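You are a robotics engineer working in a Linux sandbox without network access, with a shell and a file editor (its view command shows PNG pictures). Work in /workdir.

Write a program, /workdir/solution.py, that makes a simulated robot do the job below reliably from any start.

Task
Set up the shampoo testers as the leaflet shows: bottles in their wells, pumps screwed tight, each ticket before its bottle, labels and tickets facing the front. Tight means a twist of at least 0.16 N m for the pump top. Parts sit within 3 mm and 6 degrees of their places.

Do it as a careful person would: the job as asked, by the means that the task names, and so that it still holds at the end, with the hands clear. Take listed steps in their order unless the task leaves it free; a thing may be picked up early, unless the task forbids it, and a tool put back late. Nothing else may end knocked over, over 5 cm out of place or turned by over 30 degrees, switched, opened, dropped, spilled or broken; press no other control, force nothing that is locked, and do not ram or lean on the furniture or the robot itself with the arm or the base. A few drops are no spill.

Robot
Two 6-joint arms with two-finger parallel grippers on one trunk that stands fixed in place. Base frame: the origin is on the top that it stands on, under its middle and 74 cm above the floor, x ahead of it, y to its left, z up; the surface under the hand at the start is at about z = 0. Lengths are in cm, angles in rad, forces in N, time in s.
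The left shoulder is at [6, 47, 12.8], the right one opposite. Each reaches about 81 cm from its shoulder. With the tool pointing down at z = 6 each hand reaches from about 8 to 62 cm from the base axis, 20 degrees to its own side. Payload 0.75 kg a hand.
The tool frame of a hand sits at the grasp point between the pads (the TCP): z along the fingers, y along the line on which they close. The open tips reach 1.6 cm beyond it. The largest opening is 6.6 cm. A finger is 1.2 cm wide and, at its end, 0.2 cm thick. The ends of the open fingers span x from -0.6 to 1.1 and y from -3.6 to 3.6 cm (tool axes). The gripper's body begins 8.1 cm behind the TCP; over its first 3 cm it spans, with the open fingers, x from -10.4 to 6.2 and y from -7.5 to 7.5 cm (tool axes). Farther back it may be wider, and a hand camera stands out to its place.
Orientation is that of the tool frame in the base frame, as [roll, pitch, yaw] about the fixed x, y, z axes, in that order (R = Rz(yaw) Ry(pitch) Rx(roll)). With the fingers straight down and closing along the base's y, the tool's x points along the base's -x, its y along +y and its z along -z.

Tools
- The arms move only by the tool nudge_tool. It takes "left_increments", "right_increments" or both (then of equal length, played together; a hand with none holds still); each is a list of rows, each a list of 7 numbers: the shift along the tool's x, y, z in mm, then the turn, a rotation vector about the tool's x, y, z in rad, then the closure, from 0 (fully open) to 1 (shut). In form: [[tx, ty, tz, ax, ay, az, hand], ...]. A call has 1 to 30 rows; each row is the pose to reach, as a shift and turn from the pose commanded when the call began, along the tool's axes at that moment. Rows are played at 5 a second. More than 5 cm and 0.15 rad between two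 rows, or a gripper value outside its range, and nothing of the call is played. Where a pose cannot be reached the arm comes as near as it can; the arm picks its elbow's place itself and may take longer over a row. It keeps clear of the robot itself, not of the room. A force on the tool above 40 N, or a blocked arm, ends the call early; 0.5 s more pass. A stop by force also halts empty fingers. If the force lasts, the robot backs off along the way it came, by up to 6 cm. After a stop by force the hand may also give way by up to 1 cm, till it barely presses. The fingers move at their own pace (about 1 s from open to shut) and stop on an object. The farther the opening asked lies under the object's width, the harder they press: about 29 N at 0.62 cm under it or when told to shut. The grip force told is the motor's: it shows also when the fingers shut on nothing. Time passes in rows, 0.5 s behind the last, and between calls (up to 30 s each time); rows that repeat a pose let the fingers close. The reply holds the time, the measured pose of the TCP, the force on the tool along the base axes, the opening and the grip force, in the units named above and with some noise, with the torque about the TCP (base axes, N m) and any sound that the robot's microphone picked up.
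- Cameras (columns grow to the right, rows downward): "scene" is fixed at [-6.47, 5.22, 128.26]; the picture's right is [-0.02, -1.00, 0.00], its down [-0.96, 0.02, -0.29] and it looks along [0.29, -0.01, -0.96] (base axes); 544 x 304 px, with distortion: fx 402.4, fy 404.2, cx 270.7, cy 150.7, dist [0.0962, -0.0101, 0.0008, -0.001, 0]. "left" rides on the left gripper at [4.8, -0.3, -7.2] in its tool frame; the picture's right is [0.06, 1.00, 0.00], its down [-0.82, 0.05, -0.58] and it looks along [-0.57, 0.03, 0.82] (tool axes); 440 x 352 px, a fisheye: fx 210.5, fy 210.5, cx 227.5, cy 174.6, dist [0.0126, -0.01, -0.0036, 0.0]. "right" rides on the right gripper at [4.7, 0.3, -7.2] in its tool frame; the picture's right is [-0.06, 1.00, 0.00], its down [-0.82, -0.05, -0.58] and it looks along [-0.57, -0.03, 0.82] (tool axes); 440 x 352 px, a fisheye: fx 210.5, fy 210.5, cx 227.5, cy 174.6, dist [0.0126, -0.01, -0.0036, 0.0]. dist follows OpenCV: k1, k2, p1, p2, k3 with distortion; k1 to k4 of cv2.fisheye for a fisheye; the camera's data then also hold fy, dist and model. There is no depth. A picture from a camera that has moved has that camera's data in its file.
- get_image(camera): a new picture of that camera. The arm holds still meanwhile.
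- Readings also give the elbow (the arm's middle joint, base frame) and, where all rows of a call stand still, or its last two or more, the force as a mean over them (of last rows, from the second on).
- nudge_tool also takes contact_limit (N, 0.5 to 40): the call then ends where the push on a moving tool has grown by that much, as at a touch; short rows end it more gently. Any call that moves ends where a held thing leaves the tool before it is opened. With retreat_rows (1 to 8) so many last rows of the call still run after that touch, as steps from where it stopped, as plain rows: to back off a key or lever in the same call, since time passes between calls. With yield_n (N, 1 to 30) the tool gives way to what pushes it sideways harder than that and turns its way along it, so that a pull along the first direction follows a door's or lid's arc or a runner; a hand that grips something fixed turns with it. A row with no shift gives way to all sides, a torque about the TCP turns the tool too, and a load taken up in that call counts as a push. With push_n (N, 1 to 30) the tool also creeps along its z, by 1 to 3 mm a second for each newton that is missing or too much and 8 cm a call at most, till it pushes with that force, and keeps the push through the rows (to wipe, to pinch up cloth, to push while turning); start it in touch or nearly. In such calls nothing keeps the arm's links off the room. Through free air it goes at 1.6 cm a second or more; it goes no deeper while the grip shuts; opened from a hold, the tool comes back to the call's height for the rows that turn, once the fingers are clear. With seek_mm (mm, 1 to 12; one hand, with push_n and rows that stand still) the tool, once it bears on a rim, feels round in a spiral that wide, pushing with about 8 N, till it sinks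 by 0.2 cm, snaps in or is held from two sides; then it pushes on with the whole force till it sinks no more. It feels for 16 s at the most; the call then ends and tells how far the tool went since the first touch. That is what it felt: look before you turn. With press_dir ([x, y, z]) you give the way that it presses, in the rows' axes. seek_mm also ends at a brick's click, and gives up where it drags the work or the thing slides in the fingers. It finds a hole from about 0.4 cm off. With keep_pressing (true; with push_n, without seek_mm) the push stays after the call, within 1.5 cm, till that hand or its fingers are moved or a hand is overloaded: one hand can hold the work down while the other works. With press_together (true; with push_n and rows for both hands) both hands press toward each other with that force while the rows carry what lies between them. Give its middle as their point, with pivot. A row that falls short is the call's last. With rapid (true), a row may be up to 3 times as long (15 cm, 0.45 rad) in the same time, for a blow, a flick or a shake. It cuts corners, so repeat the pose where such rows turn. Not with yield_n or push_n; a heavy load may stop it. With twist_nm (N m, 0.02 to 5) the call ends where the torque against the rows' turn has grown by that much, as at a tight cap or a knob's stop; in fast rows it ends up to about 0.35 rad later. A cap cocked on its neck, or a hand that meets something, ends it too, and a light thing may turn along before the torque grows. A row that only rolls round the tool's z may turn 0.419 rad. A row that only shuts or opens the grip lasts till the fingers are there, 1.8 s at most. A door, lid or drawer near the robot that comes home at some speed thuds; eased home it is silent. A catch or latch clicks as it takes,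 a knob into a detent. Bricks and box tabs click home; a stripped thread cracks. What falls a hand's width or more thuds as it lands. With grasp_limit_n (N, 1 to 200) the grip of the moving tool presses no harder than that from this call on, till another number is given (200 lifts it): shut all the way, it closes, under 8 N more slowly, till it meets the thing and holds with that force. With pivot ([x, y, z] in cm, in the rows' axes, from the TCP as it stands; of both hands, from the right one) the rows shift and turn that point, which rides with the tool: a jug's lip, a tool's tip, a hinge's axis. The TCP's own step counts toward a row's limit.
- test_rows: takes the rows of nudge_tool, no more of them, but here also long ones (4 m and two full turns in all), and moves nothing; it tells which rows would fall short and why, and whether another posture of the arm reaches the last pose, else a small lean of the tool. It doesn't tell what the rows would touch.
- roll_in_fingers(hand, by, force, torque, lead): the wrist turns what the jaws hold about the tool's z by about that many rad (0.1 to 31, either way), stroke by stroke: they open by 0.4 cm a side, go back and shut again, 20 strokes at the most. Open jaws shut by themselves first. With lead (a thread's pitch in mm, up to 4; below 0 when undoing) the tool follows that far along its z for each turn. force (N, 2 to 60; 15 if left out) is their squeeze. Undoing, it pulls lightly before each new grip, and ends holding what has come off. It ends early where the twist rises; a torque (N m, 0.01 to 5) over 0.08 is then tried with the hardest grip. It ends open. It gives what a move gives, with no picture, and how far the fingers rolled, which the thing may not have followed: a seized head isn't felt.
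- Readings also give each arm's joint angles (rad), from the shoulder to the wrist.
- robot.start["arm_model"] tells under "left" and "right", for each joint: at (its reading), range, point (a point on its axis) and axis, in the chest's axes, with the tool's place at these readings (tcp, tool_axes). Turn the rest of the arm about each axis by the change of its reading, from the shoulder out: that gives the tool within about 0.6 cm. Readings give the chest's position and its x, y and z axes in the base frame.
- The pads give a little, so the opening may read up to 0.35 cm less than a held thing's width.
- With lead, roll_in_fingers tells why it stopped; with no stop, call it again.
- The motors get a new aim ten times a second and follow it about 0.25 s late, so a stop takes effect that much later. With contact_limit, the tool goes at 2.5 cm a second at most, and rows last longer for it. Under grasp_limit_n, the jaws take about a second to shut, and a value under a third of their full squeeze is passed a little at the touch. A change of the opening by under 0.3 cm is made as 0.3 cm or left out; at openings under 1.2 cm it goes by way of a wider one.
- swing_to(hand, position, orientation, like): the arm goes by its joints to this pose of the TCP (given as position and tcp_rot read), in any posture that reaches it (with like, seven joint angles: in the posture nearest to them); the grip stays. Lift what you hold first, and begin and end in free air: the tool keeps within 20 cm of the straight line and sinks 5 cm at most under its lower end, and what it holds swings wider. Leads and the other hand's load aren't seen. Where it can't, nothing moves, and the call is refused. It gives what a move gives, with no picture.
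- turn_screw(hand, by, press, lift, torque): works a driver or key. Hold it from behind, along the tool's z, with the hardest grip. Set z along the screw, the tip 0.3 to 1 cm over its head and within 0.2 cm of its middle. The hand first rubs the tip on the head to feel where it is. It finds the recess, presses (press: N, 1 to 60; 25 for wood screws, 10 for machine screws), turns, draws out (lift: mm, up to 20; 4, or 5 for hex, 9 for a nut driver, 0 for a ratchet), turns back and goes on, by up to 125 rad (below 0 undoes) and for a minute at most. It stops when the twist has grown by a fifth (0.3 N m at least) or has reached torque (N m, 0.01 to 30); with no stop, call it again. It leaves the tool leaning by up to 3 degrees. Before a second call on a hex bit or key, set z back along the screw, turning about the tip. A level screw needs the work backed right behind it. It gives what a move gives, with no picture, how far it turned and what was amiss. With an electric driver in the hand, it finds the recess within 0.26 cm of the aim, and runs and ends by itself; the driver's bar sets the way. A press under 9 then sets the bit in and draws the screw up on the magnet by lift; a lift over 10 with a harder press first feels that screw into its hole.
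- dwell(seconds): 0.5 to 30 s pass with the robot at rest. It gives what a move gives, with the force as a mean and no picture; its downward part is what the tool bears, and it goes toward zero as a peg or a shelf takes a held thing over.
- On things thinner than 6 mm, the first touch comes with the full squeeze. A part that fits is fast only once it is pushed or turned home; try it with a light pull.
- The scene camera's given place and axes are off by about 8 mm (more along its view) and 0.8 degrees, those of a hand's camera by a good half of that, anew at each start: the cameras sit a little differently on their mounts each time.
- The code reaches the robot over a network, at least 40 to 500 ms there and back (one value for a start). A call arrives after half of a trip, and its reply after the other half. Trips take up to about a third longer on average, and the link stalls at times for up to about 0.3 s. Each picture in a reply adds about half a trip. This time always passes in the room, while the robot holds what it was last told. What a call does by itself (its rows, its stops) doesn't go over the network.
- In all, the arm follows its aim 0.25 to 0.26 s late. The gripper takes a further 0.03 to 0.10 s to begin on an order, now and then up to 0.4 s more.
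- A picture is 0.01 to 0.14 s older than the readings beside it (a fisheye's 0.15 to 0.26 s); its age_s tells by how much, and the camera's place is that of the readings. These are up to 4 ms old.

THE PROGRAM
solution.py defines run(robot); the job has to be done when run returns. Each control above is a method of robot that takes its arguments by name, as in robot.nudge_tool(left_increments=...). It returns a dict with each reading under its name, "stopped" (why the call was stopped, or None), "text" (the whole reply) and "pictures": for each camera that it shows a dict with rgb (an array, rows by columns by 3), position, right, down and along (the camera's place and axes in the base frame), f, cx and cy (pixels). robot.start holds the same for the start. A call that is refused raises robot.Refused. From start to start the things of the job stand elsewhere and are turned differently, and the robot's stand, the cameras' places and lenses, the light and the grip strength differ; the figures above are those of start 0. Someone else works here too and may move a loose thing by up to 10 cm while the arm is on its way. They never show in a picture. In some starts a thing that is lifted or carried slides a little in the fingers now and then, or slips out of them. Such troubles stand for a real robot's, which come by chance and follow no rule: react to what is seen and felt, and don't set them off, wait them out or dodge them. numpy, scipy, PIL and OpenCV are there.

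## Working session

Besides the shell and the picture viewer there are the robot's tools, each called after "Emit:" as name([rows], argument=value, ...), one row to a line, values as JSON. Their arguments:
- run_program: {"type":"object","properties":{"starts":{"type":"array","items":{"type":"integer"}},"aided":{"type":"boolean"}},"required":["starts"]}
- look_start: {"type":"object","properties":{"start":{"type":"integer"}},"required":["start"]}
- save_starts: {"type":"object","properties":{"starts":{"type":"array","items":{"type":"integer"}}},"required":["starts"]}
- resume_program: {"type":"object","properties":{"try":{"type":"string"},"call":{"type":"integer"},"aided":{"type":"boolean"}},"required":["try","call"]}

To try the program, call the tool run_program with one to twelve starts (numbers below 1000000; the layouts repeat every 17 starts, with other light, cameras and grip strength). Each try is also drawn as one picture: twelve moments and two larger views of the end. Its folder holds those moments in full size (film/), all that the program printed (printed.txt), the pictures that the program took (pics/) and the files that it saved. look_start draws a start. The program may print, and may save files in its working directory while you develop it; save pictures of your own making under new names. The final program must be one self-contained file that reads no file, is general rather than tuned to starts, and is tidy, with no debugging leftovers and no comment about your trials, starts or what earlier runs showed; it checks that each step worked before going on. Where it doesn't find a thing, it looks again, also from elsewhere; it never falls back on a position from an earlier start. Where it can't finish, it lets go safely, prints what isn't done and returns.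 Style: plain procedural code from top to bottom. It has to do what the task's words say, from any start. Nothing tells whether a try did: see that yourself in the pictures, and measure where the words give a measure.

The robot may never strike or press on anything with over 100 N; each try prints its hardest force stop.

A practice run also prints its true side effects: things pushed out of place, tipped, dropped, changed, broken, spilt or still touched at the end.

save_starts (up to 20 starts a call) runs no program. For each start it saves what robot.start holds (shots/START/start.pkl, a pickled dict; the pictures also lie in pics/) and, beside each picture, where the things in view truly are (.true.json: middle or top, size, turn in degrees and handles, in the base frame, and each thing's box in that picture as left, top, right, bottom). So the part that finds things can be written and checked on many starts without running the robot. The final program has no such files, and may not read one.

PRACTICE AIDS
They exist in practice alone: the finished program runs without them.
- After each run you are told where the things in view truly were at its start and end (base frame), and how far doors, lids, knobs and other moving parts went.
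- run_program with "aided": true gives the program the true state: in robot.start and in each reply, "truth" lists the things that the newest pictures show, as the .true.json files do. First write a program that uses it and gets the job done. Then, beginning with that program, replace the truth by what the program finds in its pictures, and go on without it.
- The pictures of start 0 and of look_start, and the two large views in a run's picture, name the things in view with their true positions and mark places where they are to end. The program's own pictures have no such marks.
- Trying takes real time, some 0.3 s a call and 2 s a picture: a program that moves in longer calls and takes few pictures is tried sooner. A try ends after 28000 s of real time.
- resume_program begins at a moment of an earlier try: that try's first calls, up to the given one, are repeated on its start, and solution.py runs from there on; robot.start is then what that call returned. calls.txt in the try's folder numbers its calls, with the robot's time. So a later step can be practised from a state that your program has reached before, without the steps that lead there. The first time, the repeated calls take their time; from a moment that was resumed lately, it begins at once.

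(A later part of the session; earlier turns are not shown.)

```bash
cd /workdir && wc -l src/*.py && ls runs | tail -20
```

```text
    92 src/a_geo.py
   146 src/b_shapes.py
    82 src/c_arm.py
   158 src/d_belief.py
   276 src/e_match.py
   182 src/f_room.py
   171 src/g_move.py
   191 src/h_plan.py
   146 src/i_find.py
   195 src/j_things.py
   239 src/k_look.py
   234 src/l_handle.py
   144 src/m_screw.py
    80 src/z_run.py
  2336 total
041_start46
042_start46
043_start46
044_start43
045_start51
045_start52
045_start53
045_start54
045_start55
045_start56
045_start57
045_start58
045_start59
045_start60
045_start61
045_start62
046_start53
046_start56
046_start59
046_start60
```

```bash
cd /workdir && cat src/a_geo.py src/b_shapes.py src/c_arm.py
```

```text
from itertools import islice, permutations, product, takewhile

import cv2
import numpy as np
from scipy.spatial.transform import Rotation

inv = np.linalg.inv
norm = np.linalg.norm
rad = np.radians


# ---------------------------------------------------------------- poses

def rx(a):
    c, s = np.cos(a), np.sin(a)
    return np.array([[1, 0, 0], [0, c, -s], [0, s, c]])


def ry(a):
    c, s = np.cos(a), np.sin(a)
    return np.array([[c, 0, s], [0, 1, 0], [-s, 0, c]])


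def rz(a):
    c, s = np.cos(a), np.sin(a)
    return np.array([[c, -s, 0], [s, c, 0], [0, 0, 1]])


def pose(R=np.eye(3), p=(0, 0, 0)):
    T = np.eye(4)
    T[:3, :3], T[:3, 3] = R, p
    return T


def shift(x=0, y=0, z=0):
    return pose(p=(x, y, z))


def flat_pose(x, y, yaw, z=0):
    return pose(rz(yaw), (x, y, z))


def apply(T, points):
    return np.asarray(points, float) @ T[:3, :3].T + T[:3, 3]


def turn(vector):
    return cv2.Rodrigues(np.asarray(vector, float))[0]


def turn_of(R):
    return Rotation.from_matrix(R[:3, :3]).as_rotvec()


def yaw_of(T):
    return np.arctan2(T[1, 0], T[0, 0])


def wrap(a):
    return (a + np.pi) % (2 * np.pi) - np.pi


def unit(v):
    return v / (norm(v, axis=-1, keepdims=True) + 1e-12)


def step_pose(v):
    """The pose for six numbers: a shift and a rotation vector."""
    return pose(turn(v[3:]), v[:3])


def pose_step(T):
    return np.r_[T[:3, 3], turn_of(T)]


def adjoint(T):
    """Turns a small step in the frame T into one in the base frame."""
    A = np.zeros((6, 6))
    A[:3, :3] = A[3:, 3:] = T[:3, :3]
    A[:3, 3:] = np.cross(T[:3, 3], T[:3, :3].T).T
    return A


def between(A, B, s):
    return pose(A[:3, :3] @ turn(s * turn_of(A[:3, :3].T @ B[:3, :3])),
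                A[:3, 3] + s * (B[:3, 3] - A[:3, 3]))


def apart(A, B):
    """Distance and angle between two poses."""
    cos = (np.trace(A[:3, :3].T @ B[:3, :3]) - 1) / 2
    return norm(A[:3, 3] - B[:3, 3]), np.arccos(np.clip(cos, -1, 1))


# ---------------------------------------------------------------- shapes (cm)
# A shape is a set of convex solids and of outlines marked on their faces. Each edge carries
# the change of colour that is met on crossing it inwards. The front of a thing is its -y.

LIGHTER = np.ones(3) / 3
DARKER = -LIGHTER
WHITER = LIGHTER + [1, 0, -1]
HUES = {'fig': np.array([.4, -1, .6]), 'olive': np.array([-.2, 1, -.8]),
        'almond': np.array([.8, 0, -.8])}

STAND_TOP, WELL_PITCH, WELL_Y, SLOT_Y = 3.4, 9.5, 1.75, -4.65
WELL_FLOOR, SLOT_FLOOR = 0.8, 1.6
BOTTLE_TOP, TICKET_TOP, COLLAR_RADIUS, TUBE_TIP = 10.6, 5.2, 1.58, -8.2
REST_PITCH, REST_FLOOR = 7.5, 0.5


def ring(hx, hy, r, z, x=0, y=0, n=6):
    """Corners of a level rectangle of these half sizes, rounded with the radius r."""
    angle = (np.arange(4)[:, None] + (np.arange(n) + .5) / n).ravel() * np.pi / 2
    sx, sy = np.repeat([1, -1, -1, 1], n), np.repeat([1, 1, -1, -1], n)
    return np.c_[x + sx * (hx - r) + r * np.cos(angle), y + sy * (hy - r) + r * np.sin(angle),
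                 np.full(4 * n, z)]


def circle(r, z, x=0, y=0):
    return ring(r, r, r, z, x, y)


def rectangle(hx, hy, z, x=0, y=0):
    return ring(hx, hy, 0, z, x, y, 1)


def edge_samples(a, b, face1, face2, inward, contrast, marked, spacing):
    length = norm(b - a, axis=1)
    count = np.maximum(1, np.round(length / spacing)).astype(int)
    i = np.repeat(np.arange(len(a)), count)
    along = (np.arange(len(i)) - (np.cumsum(count) - count)[i] + .5) / count[i]
    return dict(point=a[i] + (b - a)[i] * along[:, None], tangent=unit(b - a)[i],
                face1=face1[i], face2=face2[i], inward=inward[i], length=(length / count)[i],
                contrast=np.tile(contrast, (len(i), 1)), marked=np.full(len(i), marked))


def solid(rings, contrast, T=np.eye(4), spacing=0.3):
    """A convex solid through a stack of rings."""
    def rows(*arrays):
        return np.concatenate([a.reshape(-1, 3) for a in arrays])

    V = apply(T, np.array(rings))
    W = np.roll(V, -1, 1)
    sides = unit(np.cross(W[1:] - V[:-1], V[1:] - W[:-1]))
    cap = np.tile(T[:3, 2], (1, V.shape[1], 1))
    faces = np.concatenate([-cap, sides, cap])
    face1, face2 = rows(faces[:-1], np.roll(sides, 1, 1)), rows(faces[1:], sides)
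    normals = rows(sides, -T[:3, 2], T[:3, 2])
    corners = rows(np.array(rings))
    low, high = corners.min(0), corners.max(0)
    rounding = (high[:2].sum() - corners[:, :2].sum(1).max()) / (2 - np.sqrt(2))
    return dict(edges=edge_samples(rows(V, V[:-1]), rows(W, V[1:]), face1, face2,
                                   -unit(face1 + face2), contrast, False, spacing),
                planes=np.c_[normals, (rows(V) @ normals.T).max(0)],
                box=(T @ shift(*(low + high) / 2), (high - low) / 2, rounding))


def block(hx, hy, bottom, top, contrast, x=0, y=0, spacing=0.4):
    return solid([rectangle(hx, hy, z, x, y) for z in (bottom, top)], contrast, spacing=spacing)


def marking(outline, contrast, T=np.eye(4), spacing=0.3):
    """An outline on a face, such as the rim of a hole or of a label."""
    V = apply(T, outline)
    W = np.roll(V, -1, 0)
    face = np.tile(T[:3, 2], (len(V), 1))
    return dict(edges=edge_samples(V, W, face, face, unit(np.cross(face, W - V)), contrast,
                                   True, spacing))


def rim(r, z, inward):
    """The end of a round part, which shows wherever the part's side does."""
    V = circle(r, z)
    W = np.roll(V, -1, 0)
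    face = unit((V + W) * [1, 1, 0])
    return dict(edges=edge_samples(V, W, face, face, np.tile([0, 0, inward], (len(V), 1)), LIGHTER,
                                   True, .3))


def shape(parts):
    out = {key: np.concatenate([p['edges'][key] for p in parts]) for key in parts[0]['edges']}
    out['solids'] = [p['planes'] for p in parts if 'planes' in p]
    out['boxes'] = [p['box'] for p in parts if 'box' in p]
    out['middle'] = (out['point'].min(0) + out['point'].max(0)) / 2
    out['radius'] = norm(out['point'] - out['middle'], axis=1).max()
    return out


def front_face(y):
    return pose(rx(np.pi / 2), (0, y, 0))


LEAFLET_FACE = pose(rx(rad(62)), (0, -9.65, 0))


def make_shapes():
    places = (-1, 0, 1)
    shapes = {
        'stand': shape(
            [block(14.5, 6.2, 0, STAND_TOP, DARKER)]
            + [marking(rectangle(2.36, 2.36, STAND_TOP, k * WELL_PITCH, WELL_Y), DARKER)
               for k in places]
            + [marking(rectangle(3.16, .24, STAND_TOP, k * WELL_PITCH, SLOT_Y), DARKER)
               for k in places]),
        'rest': shape([block(12, 1.97, 0, 2.2, HUES['almond'])]),
        'holder': shape(
            [block(4, 11.4, 0, .4, WHITER), block(2.2, 11.4, 9.4, 9.8, WHITER)]
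            + [block(2.2, .2, .4, 9.4, WHITER, y=y) for y in (-11.2, 11.2)]
            + [marking(circle(.6, 9.8, y=k * 7.55), DARKER) for k in places]),
        'leaflet': shape([solid([rectangle(21, 15, z, y=15) for z in (-.2, 0)], WHITER,
                                LEAFLET_FACE, spacing=1)])}
    shapes['leaflet']['boxes'] += [(shift(0, 2.7, 6), np.array([21, 7, 6]), 0)]
    axis = [solid([circle(.13, TUBE_TIP), circle(.22, -8.05), circle(.22, -1.9)], WHITER),
            solid([circle(.22, -2.05), circle(.36, -1.89), circle(.48, -1.6), circle(.48, .05)], WHITER),
            solid([circle(COLLAR_RADIUS, 0), circle(COLLAR_RADIUS, 1.8), circle(1.48, 1.9)], WHITER),
            solid([circle(1.15, 2.24), circle(1.15, 3.13), circle(.95, 3.3)], WHITER)]
    nozzle = [solid([ring(.33, .33, .15, z, n=3) for z in (1, 2.9)], WHITER,
                    pose(rx(np.pi / 2), (0, 0, 2.9)))]
    details = [marking(circle(1.15, 0), DARKER, pose(rx(np.pi))), rim(COLLAR_RADIUS, 0, 1),
               rim(1.56, 1.86, -1), rim(1.15, 2.24, 1)]
    shapes.update({'pump': shape(axis + nozzle + details), 'pump axis': shape(axis),
                   'nozzle': shape(nozzle)})
    for name, hue in HUES.items():
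        bottle = [solid([ring(2.1, 2.1, 1, 0), ring(2.21, 2.21, 1.1, .25),
                         ring(2.21, 2.21, 1.1, 8.5), ring(2.11, 2.11, 1, 8.75),
                         ring(1.24, 1.24, 1.19, 9.65)], hue),
                  solid([circle(1.05, 9.4), circle(1.05, BOTTLE_TOP)], hue),
                  marking(circle(.78, BOTTLE_TOP), DARKER),
                  marking(rectangle(1.43, 2.71, 0, y=5.81), -hue, front_face(-2.22))]
        ticket = [block(3, .15, 0, TICKET_TOP, hue, spacing=.2),
                  *[marking([[x, -.15, TICKET_TOP], [x, .15, TICKET_TOP]], LIGHTER) for x in (-3, 3)],
                  marking(rectangle(2.35, 1.03, 0, y=3.48), -hue, front_face(-.16))]
        shapes[name + ' bottle'], shapes[name + ' body'] = shape(bottle), shape(bottle[:-1])
        shapes[name + ' ticket'], shapes[name + ' card'] = shape(ticket), shape(ticket[:-1])
    return shapes


SHAPES = make_shapes()


# ---------------------------------------------------------------- the arms' geometry
# Joints: waist, shoulder, elbow, forearm roll, wrist pitch, wrist roll. The left arm mirrors
# the right one. Only postures with the elbow up and a positive wrist pitch are used.

MIRROR = {'left': -1, 'right': 1}
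OTHER = {'left': 'right', 'right': 'left'}
SHOULDER = {'left': np.array([6, 47, 12.8]), 'right': np.array([6, -47, 12.8])}
UPPER_ARM, FOREARM, WRIST_TO_TCP, ELBOW_KINK = 30.594, 30.0, 19.98, 0.1974
JOINT_LOW = np.array([-1.0, -1.35, 0.38, -2.75, 0.22, -2.8])
JOINT_HIGH = np.array([2.2, 1.15, 2.9, 2.75, 2.1, 2.8])
FULL_OPENING = 6.6
DOWN = ry(np.pi)

# A finger from tip to root: z, half width along x, thickness along y.
FINGER = np.array([[1.6, .55, .25], [-1, 1.35, 1.3], [-4.3, 2.7, 2.45], [-5.6, 2.7, 2.6],
                   [-8, 2, 2.6]])
# Spheres (x, y, z, radius) that fill a finger, and the rest of the hand.
FINGER_SPHERES = np.array([[s * x, y, z, r] for s in (-1, 1) for x, y, z, r in [
    (.4, .12, 1.45, .17), (.48, .25, .85, .28), (.55, .42, .15, .42), (.68, .62, -.8, .62),
    (.95, .85, -2, .85), (1.3, 1.15, -3.5, 1.12), (1.5, 1.35, -5.2, 1.28), (.9, 1.4, -7, 1.3)]])
HAND_SPHERES = np.array(
    [[x, y, -9.1, 1.5] for x in (-.8, .8) for y in np.linspace(-6.3, 6.3, 7)]
    + [[5.2, 0, -7.7, 1.3], [3.3, 0, -8.7, .8], [-1, 0, -11.5, 3.5], [-6, 0, -12.5, 2],
       [-10.4, 0, -11.7, 3.3], [0, 0, -15.5, 4.8], [0, 0, -20, 5.2]])


def links(side, q):
    """The tool's pose, the joints' axes and a point on each axis."""
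    m = MIRROR[side]
    waist = rz(m * q[0])
    elbow = SHOULDER[side] + UPPER_ARM * waist @ ry(q[1] + ELBOW_KINK)[:, 2]
    forearm = waist @ ry(q[1] + q[2])
    wrist = elbow + FOREARM * forearm[:, 2]
    rolled = forearm @ rz(m * q[3])
    R = rolled @ ry(q[4]) @ rz(m * q[5])
    axes = np.array([[0, 0, m], waist[:, 1], waist[:, 1], m * forearm[:, 2], rolled[:, 1],
                     m * R[:, 2]])
    points = np.array([SHOULDER[side], SHOULDER[side], elbow, wrist, wrist, wrist])
    return pose(R, wrist + WRIST_TO_TCP * R[:, 2]), axes, points


def forward(side, q):
    return links(side, q)[0]


def inverse(side, T):
    """The joint angles for a pose of the tool; not-a-number where it is out of reach."""
    m = MIRROR[side]
    wrist = T[:3, 3] - WRIST_TO_TCP * T[:3, 2] - SHOULDER[side]
    cos = (wrist @ wrist - UPPER_ARM ** 2 - FOREARM ** 2) / (2 * UPPER_ARM * FOREARM)
    if abs(cos) > 1:
        return np.full(6, np.nan)
    bend, waist = np.arccos(cos), np.arctan2(wrist[1], wrist[0])
    lean = (np.arctan2(np.hypot(wrist[0], wrist[1]), wrist[2])
            - np.arctan2(FOREARM * np.sin(bend), UPPER_ARM + FOREARM * cos))
    M = (rz(waist) @ ry(lean + bend)).T @ T[:3, :3]
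    return np.array([m * waist, lean - ELBOW_KINK, bend + ELBOW_KINK,
                     m * np.arctan2(M[1, 2], M[0, 2]), np.arccos(np.clip(M[2, 2], -1, 1)),
                     m * np.arctan2(M[2, 1], -M[2, 0])])


def joint_room(q):
    """How far the nearest joint is from the end of its range; below 0 if out of reach."""
    return -1 if np.isnan(q[0]) else np.minimum(q - JOINT_LOW, JOINT_HIGH - q).min()


def hand_spheres(T, opening):
    """Spheres that fill the fingers and the rest of the hand, in this order."""
    finger = FINGER_SPHERES + [0, opening / 2, 0, 0]
    hand = np.concatenate([finger, finger * [1, -1, 1, 1], HAND_SPHERES])
    hand[:, :3] = apply(T, hand[:, :3])
    return hand


def arm_spheres(side, q, opening):
    T, _, points = links(side, q)
    along = np.arange(5)[:, None] / 5
    arm = np.concatenate([points[k] + along * (points[k + 1] - points[k]) for k in (2, 1)])
    radii = [6.5, 5, 3.5, 3.5, 4, 7, 4, 4, 4, 4.5]
    return np.concatenate([hand_spheres(T, opening), np.column_stack([arm, radii])])
```

```bash
cd /workdir && cat src/d_belief.py src/e_match.py
```

```text
# ---------------------------------------------------------------- what the robot believes
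# Hands, cameras and things form a tree of poses, kept up to date by one Kalman filter. It also
# learns how far the joints' readings and the cameras' mounts are off.

nodes = {}
belief = {}
FIXED = 1e-4


def spread(shift_cm, turn_deg):
    """A covariance from standard deviations, given as one value or one for each axis."""
    return np.diag(np.r_[np.ones(3) * shift_cm, np.ones(3) * rad(turn_deg)] ** 2)


def loose_on_top(name_or_pose, shift_cm, turn_deg):
    """The covariance, in its own frame, of a thing that may slide and turn on a level top."""
    T = place(name_or_pose) if isinstance(name_or_pose, str) else name_or_pose
    A = adjoint(pose(T[:3, :3].T))
    return A @ spread((shift_cm, shift_cm, FIXED), (FIXED, FIXED, turn_deg)) @ A.T


def add_node(name, T, covariance, parent=None, kind=None):
    if name not in nodes:
        first = len(belief['P'])
        belief['P'] = np.pad(belief['P'], (0, 6))
        nodes[name] = dict(slot=slice(first, first + 6))
    node, P = nodes[name], belief['P']
    node.update(T=T, parent=parent, kind=kind)
    P[node['slot']], P[:, node['slot']] = 0, 0
    P[node['slot'], node['slot']] = covariance


def forget(name):
    if name in nodes:
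        nodes[name]['kind'] = None


def things():
    return [name for name, node in nodes.items() if node['kind']]


def true_joints(side):
    node = nodes[side + ' arm']
    return node['read'] + node['offsets']


def place(name):
    """The pose in the base frame."""
    if name is None:
        return np.eye(4)
    node = nodes[name]
    if 'offsets' in node:
        return forward(node['side'], true_joints(node['side']))
    return place(node['parent']) @ node['T']


def relative(name, to):
    return inv(place(to)) @ place(name)


def sensitivity(name):
    """How the pose in the base frame follows each number of the filter."""
    if name is None:
        return np.zeros((6, len(belief['P'])))
    node = nodes[name]
    S = sensitivity(node['parent'])
    if 'offsets' in node:
        _, axes, points = links(node['side'], true_joints(node['side']))
        S[:, node['slot']] = np.c_[np.cross(points, axes), axes].T
    else:
        S[:, node['slot']] = adjoint(place(name))
    return S


def relative_sensitivity(name, to):
    return inv(adjoint(place(name))) @ (sensitivity(name) - sensitivity(to))


def uncertainty(name, to=None):
    B = relative_sensitivity(name, to)
    return B @ belief['P'] @ B.T + 1e-12 * np.eye(6)


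def loosen(name, covariance):
    slot = nodes[name]['slot']
    belief['P'][slot, slot] += covariance


def attach(name, parent, covariance):
    """From now on the thing moves with this parent."""
    node, F = nodes[name], np.eye(len(belief['P']))
    F[node['slot']] = relative_sensitivity(name, parent)
    node.update(T=relative(name, parent), parent=parent)
    belief['P'] = F @ belief['P'] @ F.T
    loosen(name, covariance)


def accept(name, to, T, covariance):
    """Takes in a better pose T of one node in the frame of another, with its covariance."""
    B, before = relative_sensitivity(name, to), uncertainty(name, to)
    gain = belief['P'] @ B.T @ inv(before)
    for _ in range(3):
        change = gain @ pose_step(inv(relative(name, to)) @ T)
        for node in nodes.values():
            if 'offsets' in node:
                node['offsets'] = node['offsets'] + change[node['slot']]
            else:
                node['T'] = node['T'] @ step_pose(change[node['slot']])
    P = belief['P'] - gain @ (before - covariance) @ gain.T
    belief['P'] = (P + P.T) / 2


HAND_PLAY = spread(0.05, 0.12)


def reading(reply, side):
    R = Rotation.from_euler('xyz', reply[side + '_tcp_rot']).as_matrix()
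    return pose(R, reply[side + '_position'])


def take_readings(reply):
    """Notes where the hands are now; a hand's own small play is new after a longer move."""
    belief['reply'] = reply
    for side in MIRROR:
        arm, hand, P = nodes[side + ' arm'], nodes[side], belief['P']
        before = place(side)
        joints = inverse(side, reading(reply, side))
        if np.isnan(joints[0]):
            joints = np.delete(reply[side + '_joint angles'], 2)
        arm.update(read=joints, opening=reply[side + '_opening'])
        distance, angle = apart(before, place(side))
        keep = 0.95 * np.exp(-distance / 8 - angle / 0.4)
        hand['T'] = step_pose(keep * pose_step(hand['T']))
        P[hand['slot']] *= keep
        P[:, hand['slot']] *= keep
        loosen(side, (1 - keep ** 2) * HAND_PLAY)


def camera_pose(picture):
    axes = np.array([picture['right'], picture['down'], picture['along']]).T
    return pose(Rotation.from_matrix(axes).as_matrix(), picture['position'])


def begin_belief(start):
    nodes.clear()
    belief.update(P=np.zeros((0, 0)), clutter=[], failed=[], screwed={}, tight=set(),
                  random=np.random.default_rng(0))
    add_node('scene camera', camera_pose(start['pictures']['scene']), spread((.8, .8, 1.5), .8))
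    for side in MIRROR:
        add_node(side + ' arm', None, np.diag(rad([.8, .5, .6, 2.2, 1.8, 2.6]) ** 2))
        nodes[side + ' arm'].update(side=side, offsets=np.zeros(6),
                                    read=np.delete(start[side + '_joint angles'], 2))
        add_node(side, np.eye(4), HAND_PLAY, side + ' arm')
        mount = inv(reading(start, side)) @ camera_pose(start['pictures'][side])
        add_node(side + ' camera', mount, spread((.3, .3, .7), .4), side)
    take_readings(start)


# ---------------------------------------------------------------- matching shapes to pictures

def project(view, X):
    """Pixels of points that are given in the camera's frame."""
    x, y, z, k = X[..., 0], X[..., 1], X[..., 2], view['dist']
    if view['model'] == 'fisheye':
        r = np.hypot(x, y) + 1e-9
        t = np.arctan2(r, z)
        s = np.minimum(t, 1.5) ** 2
        scale = t * (1 + s * (k[0] + s * (k[1] + s * (k[2] + s * k[3])))) / r
        u, v = x * scale, y * scale
    else:
        a, b = x / np.maximum(z, 1e-3), y / np.maximum(z, 1e-3)
        s = np.minimum(a * a + b * b, 2)
        scale = 1 + s * (k[0] + s * (k[1] + s * k[4]))
        u = a * scale + 2 * k[2] * a * b + k[3] * (s + 2 * a * a)
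        v = b * scale + k[2] * (s + 2 * b * b) + 2 * k[3] * a * b
    uv = np.stack([view['cx'] + view['f'] * u, view['cy'] + view['fy'] * v], -1)
    return np.clip(uv, -2000, 2000).astype(np.float32)


def pixels(view, points):
    return project(view, apply(inv(view['pose']), points))


def sample(image, uv, how=cv2.INTER_LINEAR):
    if uv.ndim == 2:
        return sample(image, uv[None], how)[0]
    return cv2.remap(image, uv.astype(np.float32), None, how)


def free_pixels(view, camera):
    """Marks the pixels that show neither the lens's rim nor the robot."""
    mask = np.ones(view['rgb'].shape[:2], np.uint8)
    if view['model'] == 'fisheye':
        rows, columns = np.indices(mask.shape)
        mask[np.hypot(columns - view['cx'], rows - view['cy']) > 1.08 * view['f']] = 0
    for side in MIRROR:
        opening = nodes[side + ' arm']['opening']
        if side == camera:
            z = np.linspace(FINGER[0, 0], FINGER[-1, 0], 25)
            width, depth = (np.interp(-z, -FINGER[:, 0], FINGER[:, k]) for k in (1, 2))
            for sign in (-1, 1):
                corners = np.array([np.c_[s * width, sign * (opening / 2 + t * depth), z]
                                    for s in (-1, 1) for t in (0, 1)])
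                uv = pixels(view, apply(place(side), corners)).astype(np.int32)
                for k in range(len(z) - 1):
                    cv2.fillConvexPoly(mask, cv2.convexHull(uv[:, k:k + 2].reshape(-1, 2)), 0)
        else:
            for sphere in arm_spheres(side, true_joints(side), opening):
                X = apply(inv(view['pose']), sphere[:3])
                if X[2] > 3:
                    size = 1.15 * view['f'] * sphere[3] / norm(X)
                    cv2.circle(mask, tuple(project(view, X).astype(int)), int(size + 1), 0, -1)
    return cv2.erode(mask, np.ones((7, 7), np.uint8), borderValue=0)


TOP_SAMPLES = np.array([[x, y, 0] for x in range(4, 54) for y in range(-42, 42)])


def make_view(picture, camera):
    """A picture made ready for matching: the top's colour is scaled to (1, 1, 1)."""
    view = dict(picture, camera=camera, pose=place(camera + ' camera'), reply=belief['reply'])
    view['mask'] = free_pixels(view, camera)
    image = picture['rgb'].astype(np.float32)
    uv = pixels(view, TOP_SAMPLES)
    seen = sample(image, uv)[sample(view['mask'], uv, cv2.INTER_NEAREST) > 0]
    if len(seen) < 100:
        seen = image[view['mask'] > 0]
    bright = seen[seen.mean(1) >= np.percentile(seen.mean(1), 30)] + 1
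    cast = np.median(bright / bright.mean(1, keepdims=True), 0)
    view['image'] = cv2.GaussianBlur(image / cast / np.median(bright.mean(1)), (0, 0), 0.7)
    soft = cv2.GaussianBlur(view['image'], (0, 0), 1.3)
    weight = (view['mask'] / 8 / (soft.mean(2) + .25))[..., None].astype(np.float32)
    view['slopes'] = [cv2.Sobel(soft, -1, *axis) * weight for axis in ((1, 0), (0, 1))]
    return view


def blocked(eye, points, kind, T):
    """Which lines of sight from the eye to the points pass through this thing."""
    form, back = SHAPES[kind], inv(T)
    eye, points = apply(back, eye), apply(back, points)
    rays = unit(points - eye)
    near = np.flatnonzero(norm(np.cross(form['middle'] - eye, rays), axis=1) < form['radius'])
    hit = np.zeros(len(points), bool)
    for planes in form['solids'] if len(near) else []:
        a = planes[:, :3] @ eye - planes[:, 3] + .02
        b = points[near] @ planes[:, :3].T - planes[:, 3] + .02
        t = a / np.where(a == b, 1e-9, a - b)
        enters = np.where((a > 0) & (b <= 0), t, 0).max(1)
        leaves = np.where((a <= 0) & (b > 0), t, 1).min(1)
        hit[near] |= (enters < leaves) & ~((a > 0) & (b > 0)).any(1)
    return hit


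def visible_edges(view, kind, T, others):
    """The samples of the thing's outline and markings that this view should show."""
    form, eye = SHAPES[kind], view['pose'][:3, 3]
    to_eye = apply(inv(T), eye) - form['point']
    sight = unit(to_eye)
    facing1, facing2 = (sight * form['face1']).sum(1), (sight * form['face2']).sum(1)
    grazing = np.minimum(norm(to_eye, axis=1) / 130, .2)
    i = np.flatnonzero(np.where(form['marked'], facing1 > grazing, facing1 * facing2 < 0))
    if len(i):
        i = i[sample(view['mask'], pixels(view, apply(T, form['point'][i])), cv2.INTER_NEAREST) > 0]
    outline = ~form['marked'][i, None]
    beside = form['point'][i] - outline * (.03 * form['inward'][i] + 40 * sight[i])
    i = i[~blocked(eye, apply(T, beside), kind, T)]
    for other in others:
        i = i[~blocked(eye, apply(T, form['point'][i]), *other)]
    return i


def edge_geometry(view, kind, T, i):
    """Pixels, inward normals, weights and Jacobians (for a step in the thing's frame)."""
    form, A = SHAPES[kind], inv(view['pose']) @ T
    points = form['point'][i]
    uv = project(view, apply(A, points))
    G = np.stack([project(view, apply(A, points + d)) - uv for d in np.eye(3) / 50], -1) * 50
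    tangent = np.einsum('nij,nj->ni', G, form['tangent'][i])
    weight = np.minimum(norm(tangent, axis=1) * form['length'][i], 4) / 4
    normal = unit(tangent)[:, ::-1] * [-1, 1]
    normal *= np.sign(np.einsum('ni,nij,nj->n', normal, G, form['inward'][i]))[:, None]
    pull = np.einsum('ni,nij->nj', normal, G)
    return uv, normal, weight, np.c_[pull, np.cross(points, pull)]


def edge_strength(slope, contrast, lenient):
    """The expected change of colour counts in full, any other by the share lenient."""
    expected = (slope * contrast).sum(-1)
    if not lenient:
        return expected
    tint = slope - slope.mean(-1, keepdims=True)
    return np.maximum(expected, lenient * (abs(slope.mean(-1)) + norm(tint, axis=-1)))


def find_edges(view, uv, normal, contrast, reach, lenient):
    """Offsets along the normals to the likeliest edges, and how clear those are (0 to 1)."""
    step = 0.5
    offsets = np.arange(-reach - 1, reach + 1.01, step)
    line = uv[:, None] + normal[:, None] * offsets[:, None]
    sideways = (normal[:, ::-1] * [-1, 1])[:, None]
    profile = sum(sample(view['image'], line + k * sideways) for k in (-1.5, 0, 1.5)) / 3
    slope = edge_strength((profile[:, 2:] - profile[:, :-2]) / (2 * step), contrast[:, None], lenient)
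    peak = ((slope[:, 1:-1] >= slope[:, :-2]) & (slope[:, 1:-1] > slope[:, 2:])
            & (sample(view['mask'], line[:, 2:-2], cv2.INTER_NEAREST) > 0))
    strength = peak * np.maximum(slope[:, 1:-1], 0) / (profile.mean(2)[:, 2:-2] + .25)
    offsets = offsets[2:-2]
    j = (strength / (strength + .06) * np.exp(-.8 * (offsets / reach) ** 2)).argmax(1)
    k = np.arange(len(j))
    a, b, c = slope[k, j], slope[k, j + 1], slope[k, j + 2]
    fraction = np.clip(.5 * (a - c) / np.minimum(a - 2 * b + c, -1e-9), -.5, .5)
    return offsets[j] + step * fraction, strength[k, j] ** 2 / (strength[k, j] ** 2 + .02 ** 2)


def edge_scores(views, kind, T, others, steps, lenient=0):
    """How well the edges fit for each of these steps away from the pose T."""
    form, total = SHAPES[kind], np.zeros(len(steps))
    turns = Rotation.from_rotvec(steps[:, 3:]).as_matrix()
    for view in views:
        i = visible_edges(view, kind, T, others)
        i = i[::1 + len(i) // 160]
        if len(i):
            _, normal, weight, _ = edge_geometry(view, kind, T, i)
            moved = form['point'][i] @ turns.transpose(0, 2, 1) + steps[:, None, :3]
            uv = project(view, apply(inv(view['pose']) @ T, moved))
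            slope = sum(sample(view['slopes'][k], uv) * np.float32(normal[:, k, None]) for k in (0, 1))
            response = edge_strength(slope, np.float32(form['contrast'][i]), lenient)
            total += response / (abs(response) + .04) @ weight
    return total


def search_widely(views, kind, T, covariance, others, tries, lenient):
    """The best of many steps drawn from the uncertainty, narrowed down round by round."""
    random = np.random.default_rng(0)
    values, vectors = np.linalg.eigh(covariance)
    root = vectors * np.sqrt(np.maximum(values, 0))
    best = np.zeros((1, 6))
    for scale in (1.2, .5, .25, .12, .06):
        draws = np.repeat(best, tries // len(best), 0)
        draws = np.r_[best, draws + scale * random.normal(size=draws.shape)]
        scores = edge_scores(views, kind, T, others, draws @ root.T, lenient)
        ranked = draws[np.argsort(.004 * abs(scores).max() * (draws ** 2).sum(1) - scores)]
        best = ranked[:1]
        for draw in ranked[:300]:
            if len(best) < 6 and norm(best - draw, axis=1).min() > .8:
                best = np.r_[best, [draw]]
        tries = max(tries // 2, 180)
    return best @ root.T


def facing(eye, T):
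    """The cosine under which a ticket's face is seen."""
    return abs(unit(eye - apply(T, [0, 0, 3])) @ T[:3, 1])


def least_error(views, kind, T):
    """What a match cannot tell: seen edge-on, a ticket does not show how it sits in its plane."""
    if kind.split()[-1] in ('ticket', 'card') and all(facing(v['pose'][:3, 3], T) < .2 for v in views):
        return spread((3, .03, 3), (.3, 45, .15))
    return spread(.03, .15)


def refine(views, kind, T, covariance, others, change, lenient):
    """Draws the edges to those in the pictures, beginning with this step away from T."""
    floor = least_error(views, kind, T)
    for reach in (4, 3, 2, 2):
        found, guess = [], T @ step_pose(change)
        for view in views:
            i = visible_edges(view, kind, guess, others)
            if len(i):
                uv, normal, weight, J = edge_geometry(view, kind, guess, i)
                found.append((J, weight) + find_edges(view, uv, normal, SHAPES[kind]['contrast'][i],
                                                      reach, lenient))
        if not found:
            return dict(quality=0, amount=0, merit=0)
        J, weight, offset, clear = (np.concatenate(column) for column in zip(*found))
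        target = offset + J @ change
        for _ in range(4):
            w = weight * clear / (1 + ((target - J @ change) / (reach / 4)) ** 2)
            H = J.T @ (J * w[:, None])
            damp = np.eye(6) - H @ inv(H + inv(floor))
            after = inv(inv(covariance) + damp @ H)
            change = after @ damp @ (J.T @ (w * target))
    hits = (weight * clear) @ (abs(target - J @ change) < 1)
    return dict(T=T @ step_pose(change), covariance=(after + after.T) / 2,
                quality=hits / weight.sum(), amount=weight.sum(),
                merit=hits / (weight.sum() + 15) - .003 * change @ inv(covariance) @ change)


def match(views, kind, T, covariance, others=(), lenient=0, candidates=1):
    """Fits a thing's pose to the views, given a guess and its covariance.

    Returns the pose, its covariance, the share of the edges that were found and their amount."""
    covariance = covariance + 1e-10 * np.eye(6)
    doubt, shown = 0, []
    for view in views:
        i = visible_edges(view, kind, T, others)
        if len(i) >= 8:
            J = edge_geometry(view, kind, T, i)[3]
            doubt = max(doubt, np.sqrt(np.einsum('ni,ij,nj->n', J, covariance, J).mean()))
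            shown.append(view)
    changes = np.zeros((1, 6))
    if doubt > 1.5:
        tries = int(np.clip(200 * doubt, 400, 2400) * np.sqrt(candidates))
        changes = search_widely(shown, kind, T, covariance, others, tries, lenient)[:candidates]
    return max((refine(shown, kind, T, covariance, others, change, lenient) for change in changes),
               key=lambda fit: fit['merit'])


def surroundings(but=()):
    return [(nodes[name]['kind'], place(name)) for name in things() if name not in but]


def track(view, name, least=0.5, slack=None):
    """Matches a known thing in a new view and learns from it if it is there. Returns the fit.

    If it fits poorly, it may have moved by as much as the covariance slack allows."""
    camera = view['camera'] + ' camera'
    view['pose'] = place(camera)
    kind, T, others = nodes[name]['kind'], place(name), surroundings([name])
    parent = nodes[name]['parent']
    lenient = .6 * (parent == 'rest' if 'ticket' in name else parent is not None or 'pump' in name)
    fit = match([view], kind, T, uncertainty(name, camera), others, lenient, 3)
    if slack is not None and fit['quality'] < .85 and fit['amount'] >= 12:
        moved = match([view], kind, T, uncertainty(name, camera) + slack, others, lenient, 6)
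        if moved['merit'] > fit['merit'] + .08 and moved['quality'] > least:
            loosen(name, slack)
            fit = moved
    fit['good'] = fit['quality'] >= least and fit['amount'] >= 12
    if fit['good']:
        accept(name, camera, inv(view['pose']) @ fit['T'], fit['covariance'])
        view['pose'] = place(camera)
    return fit
```

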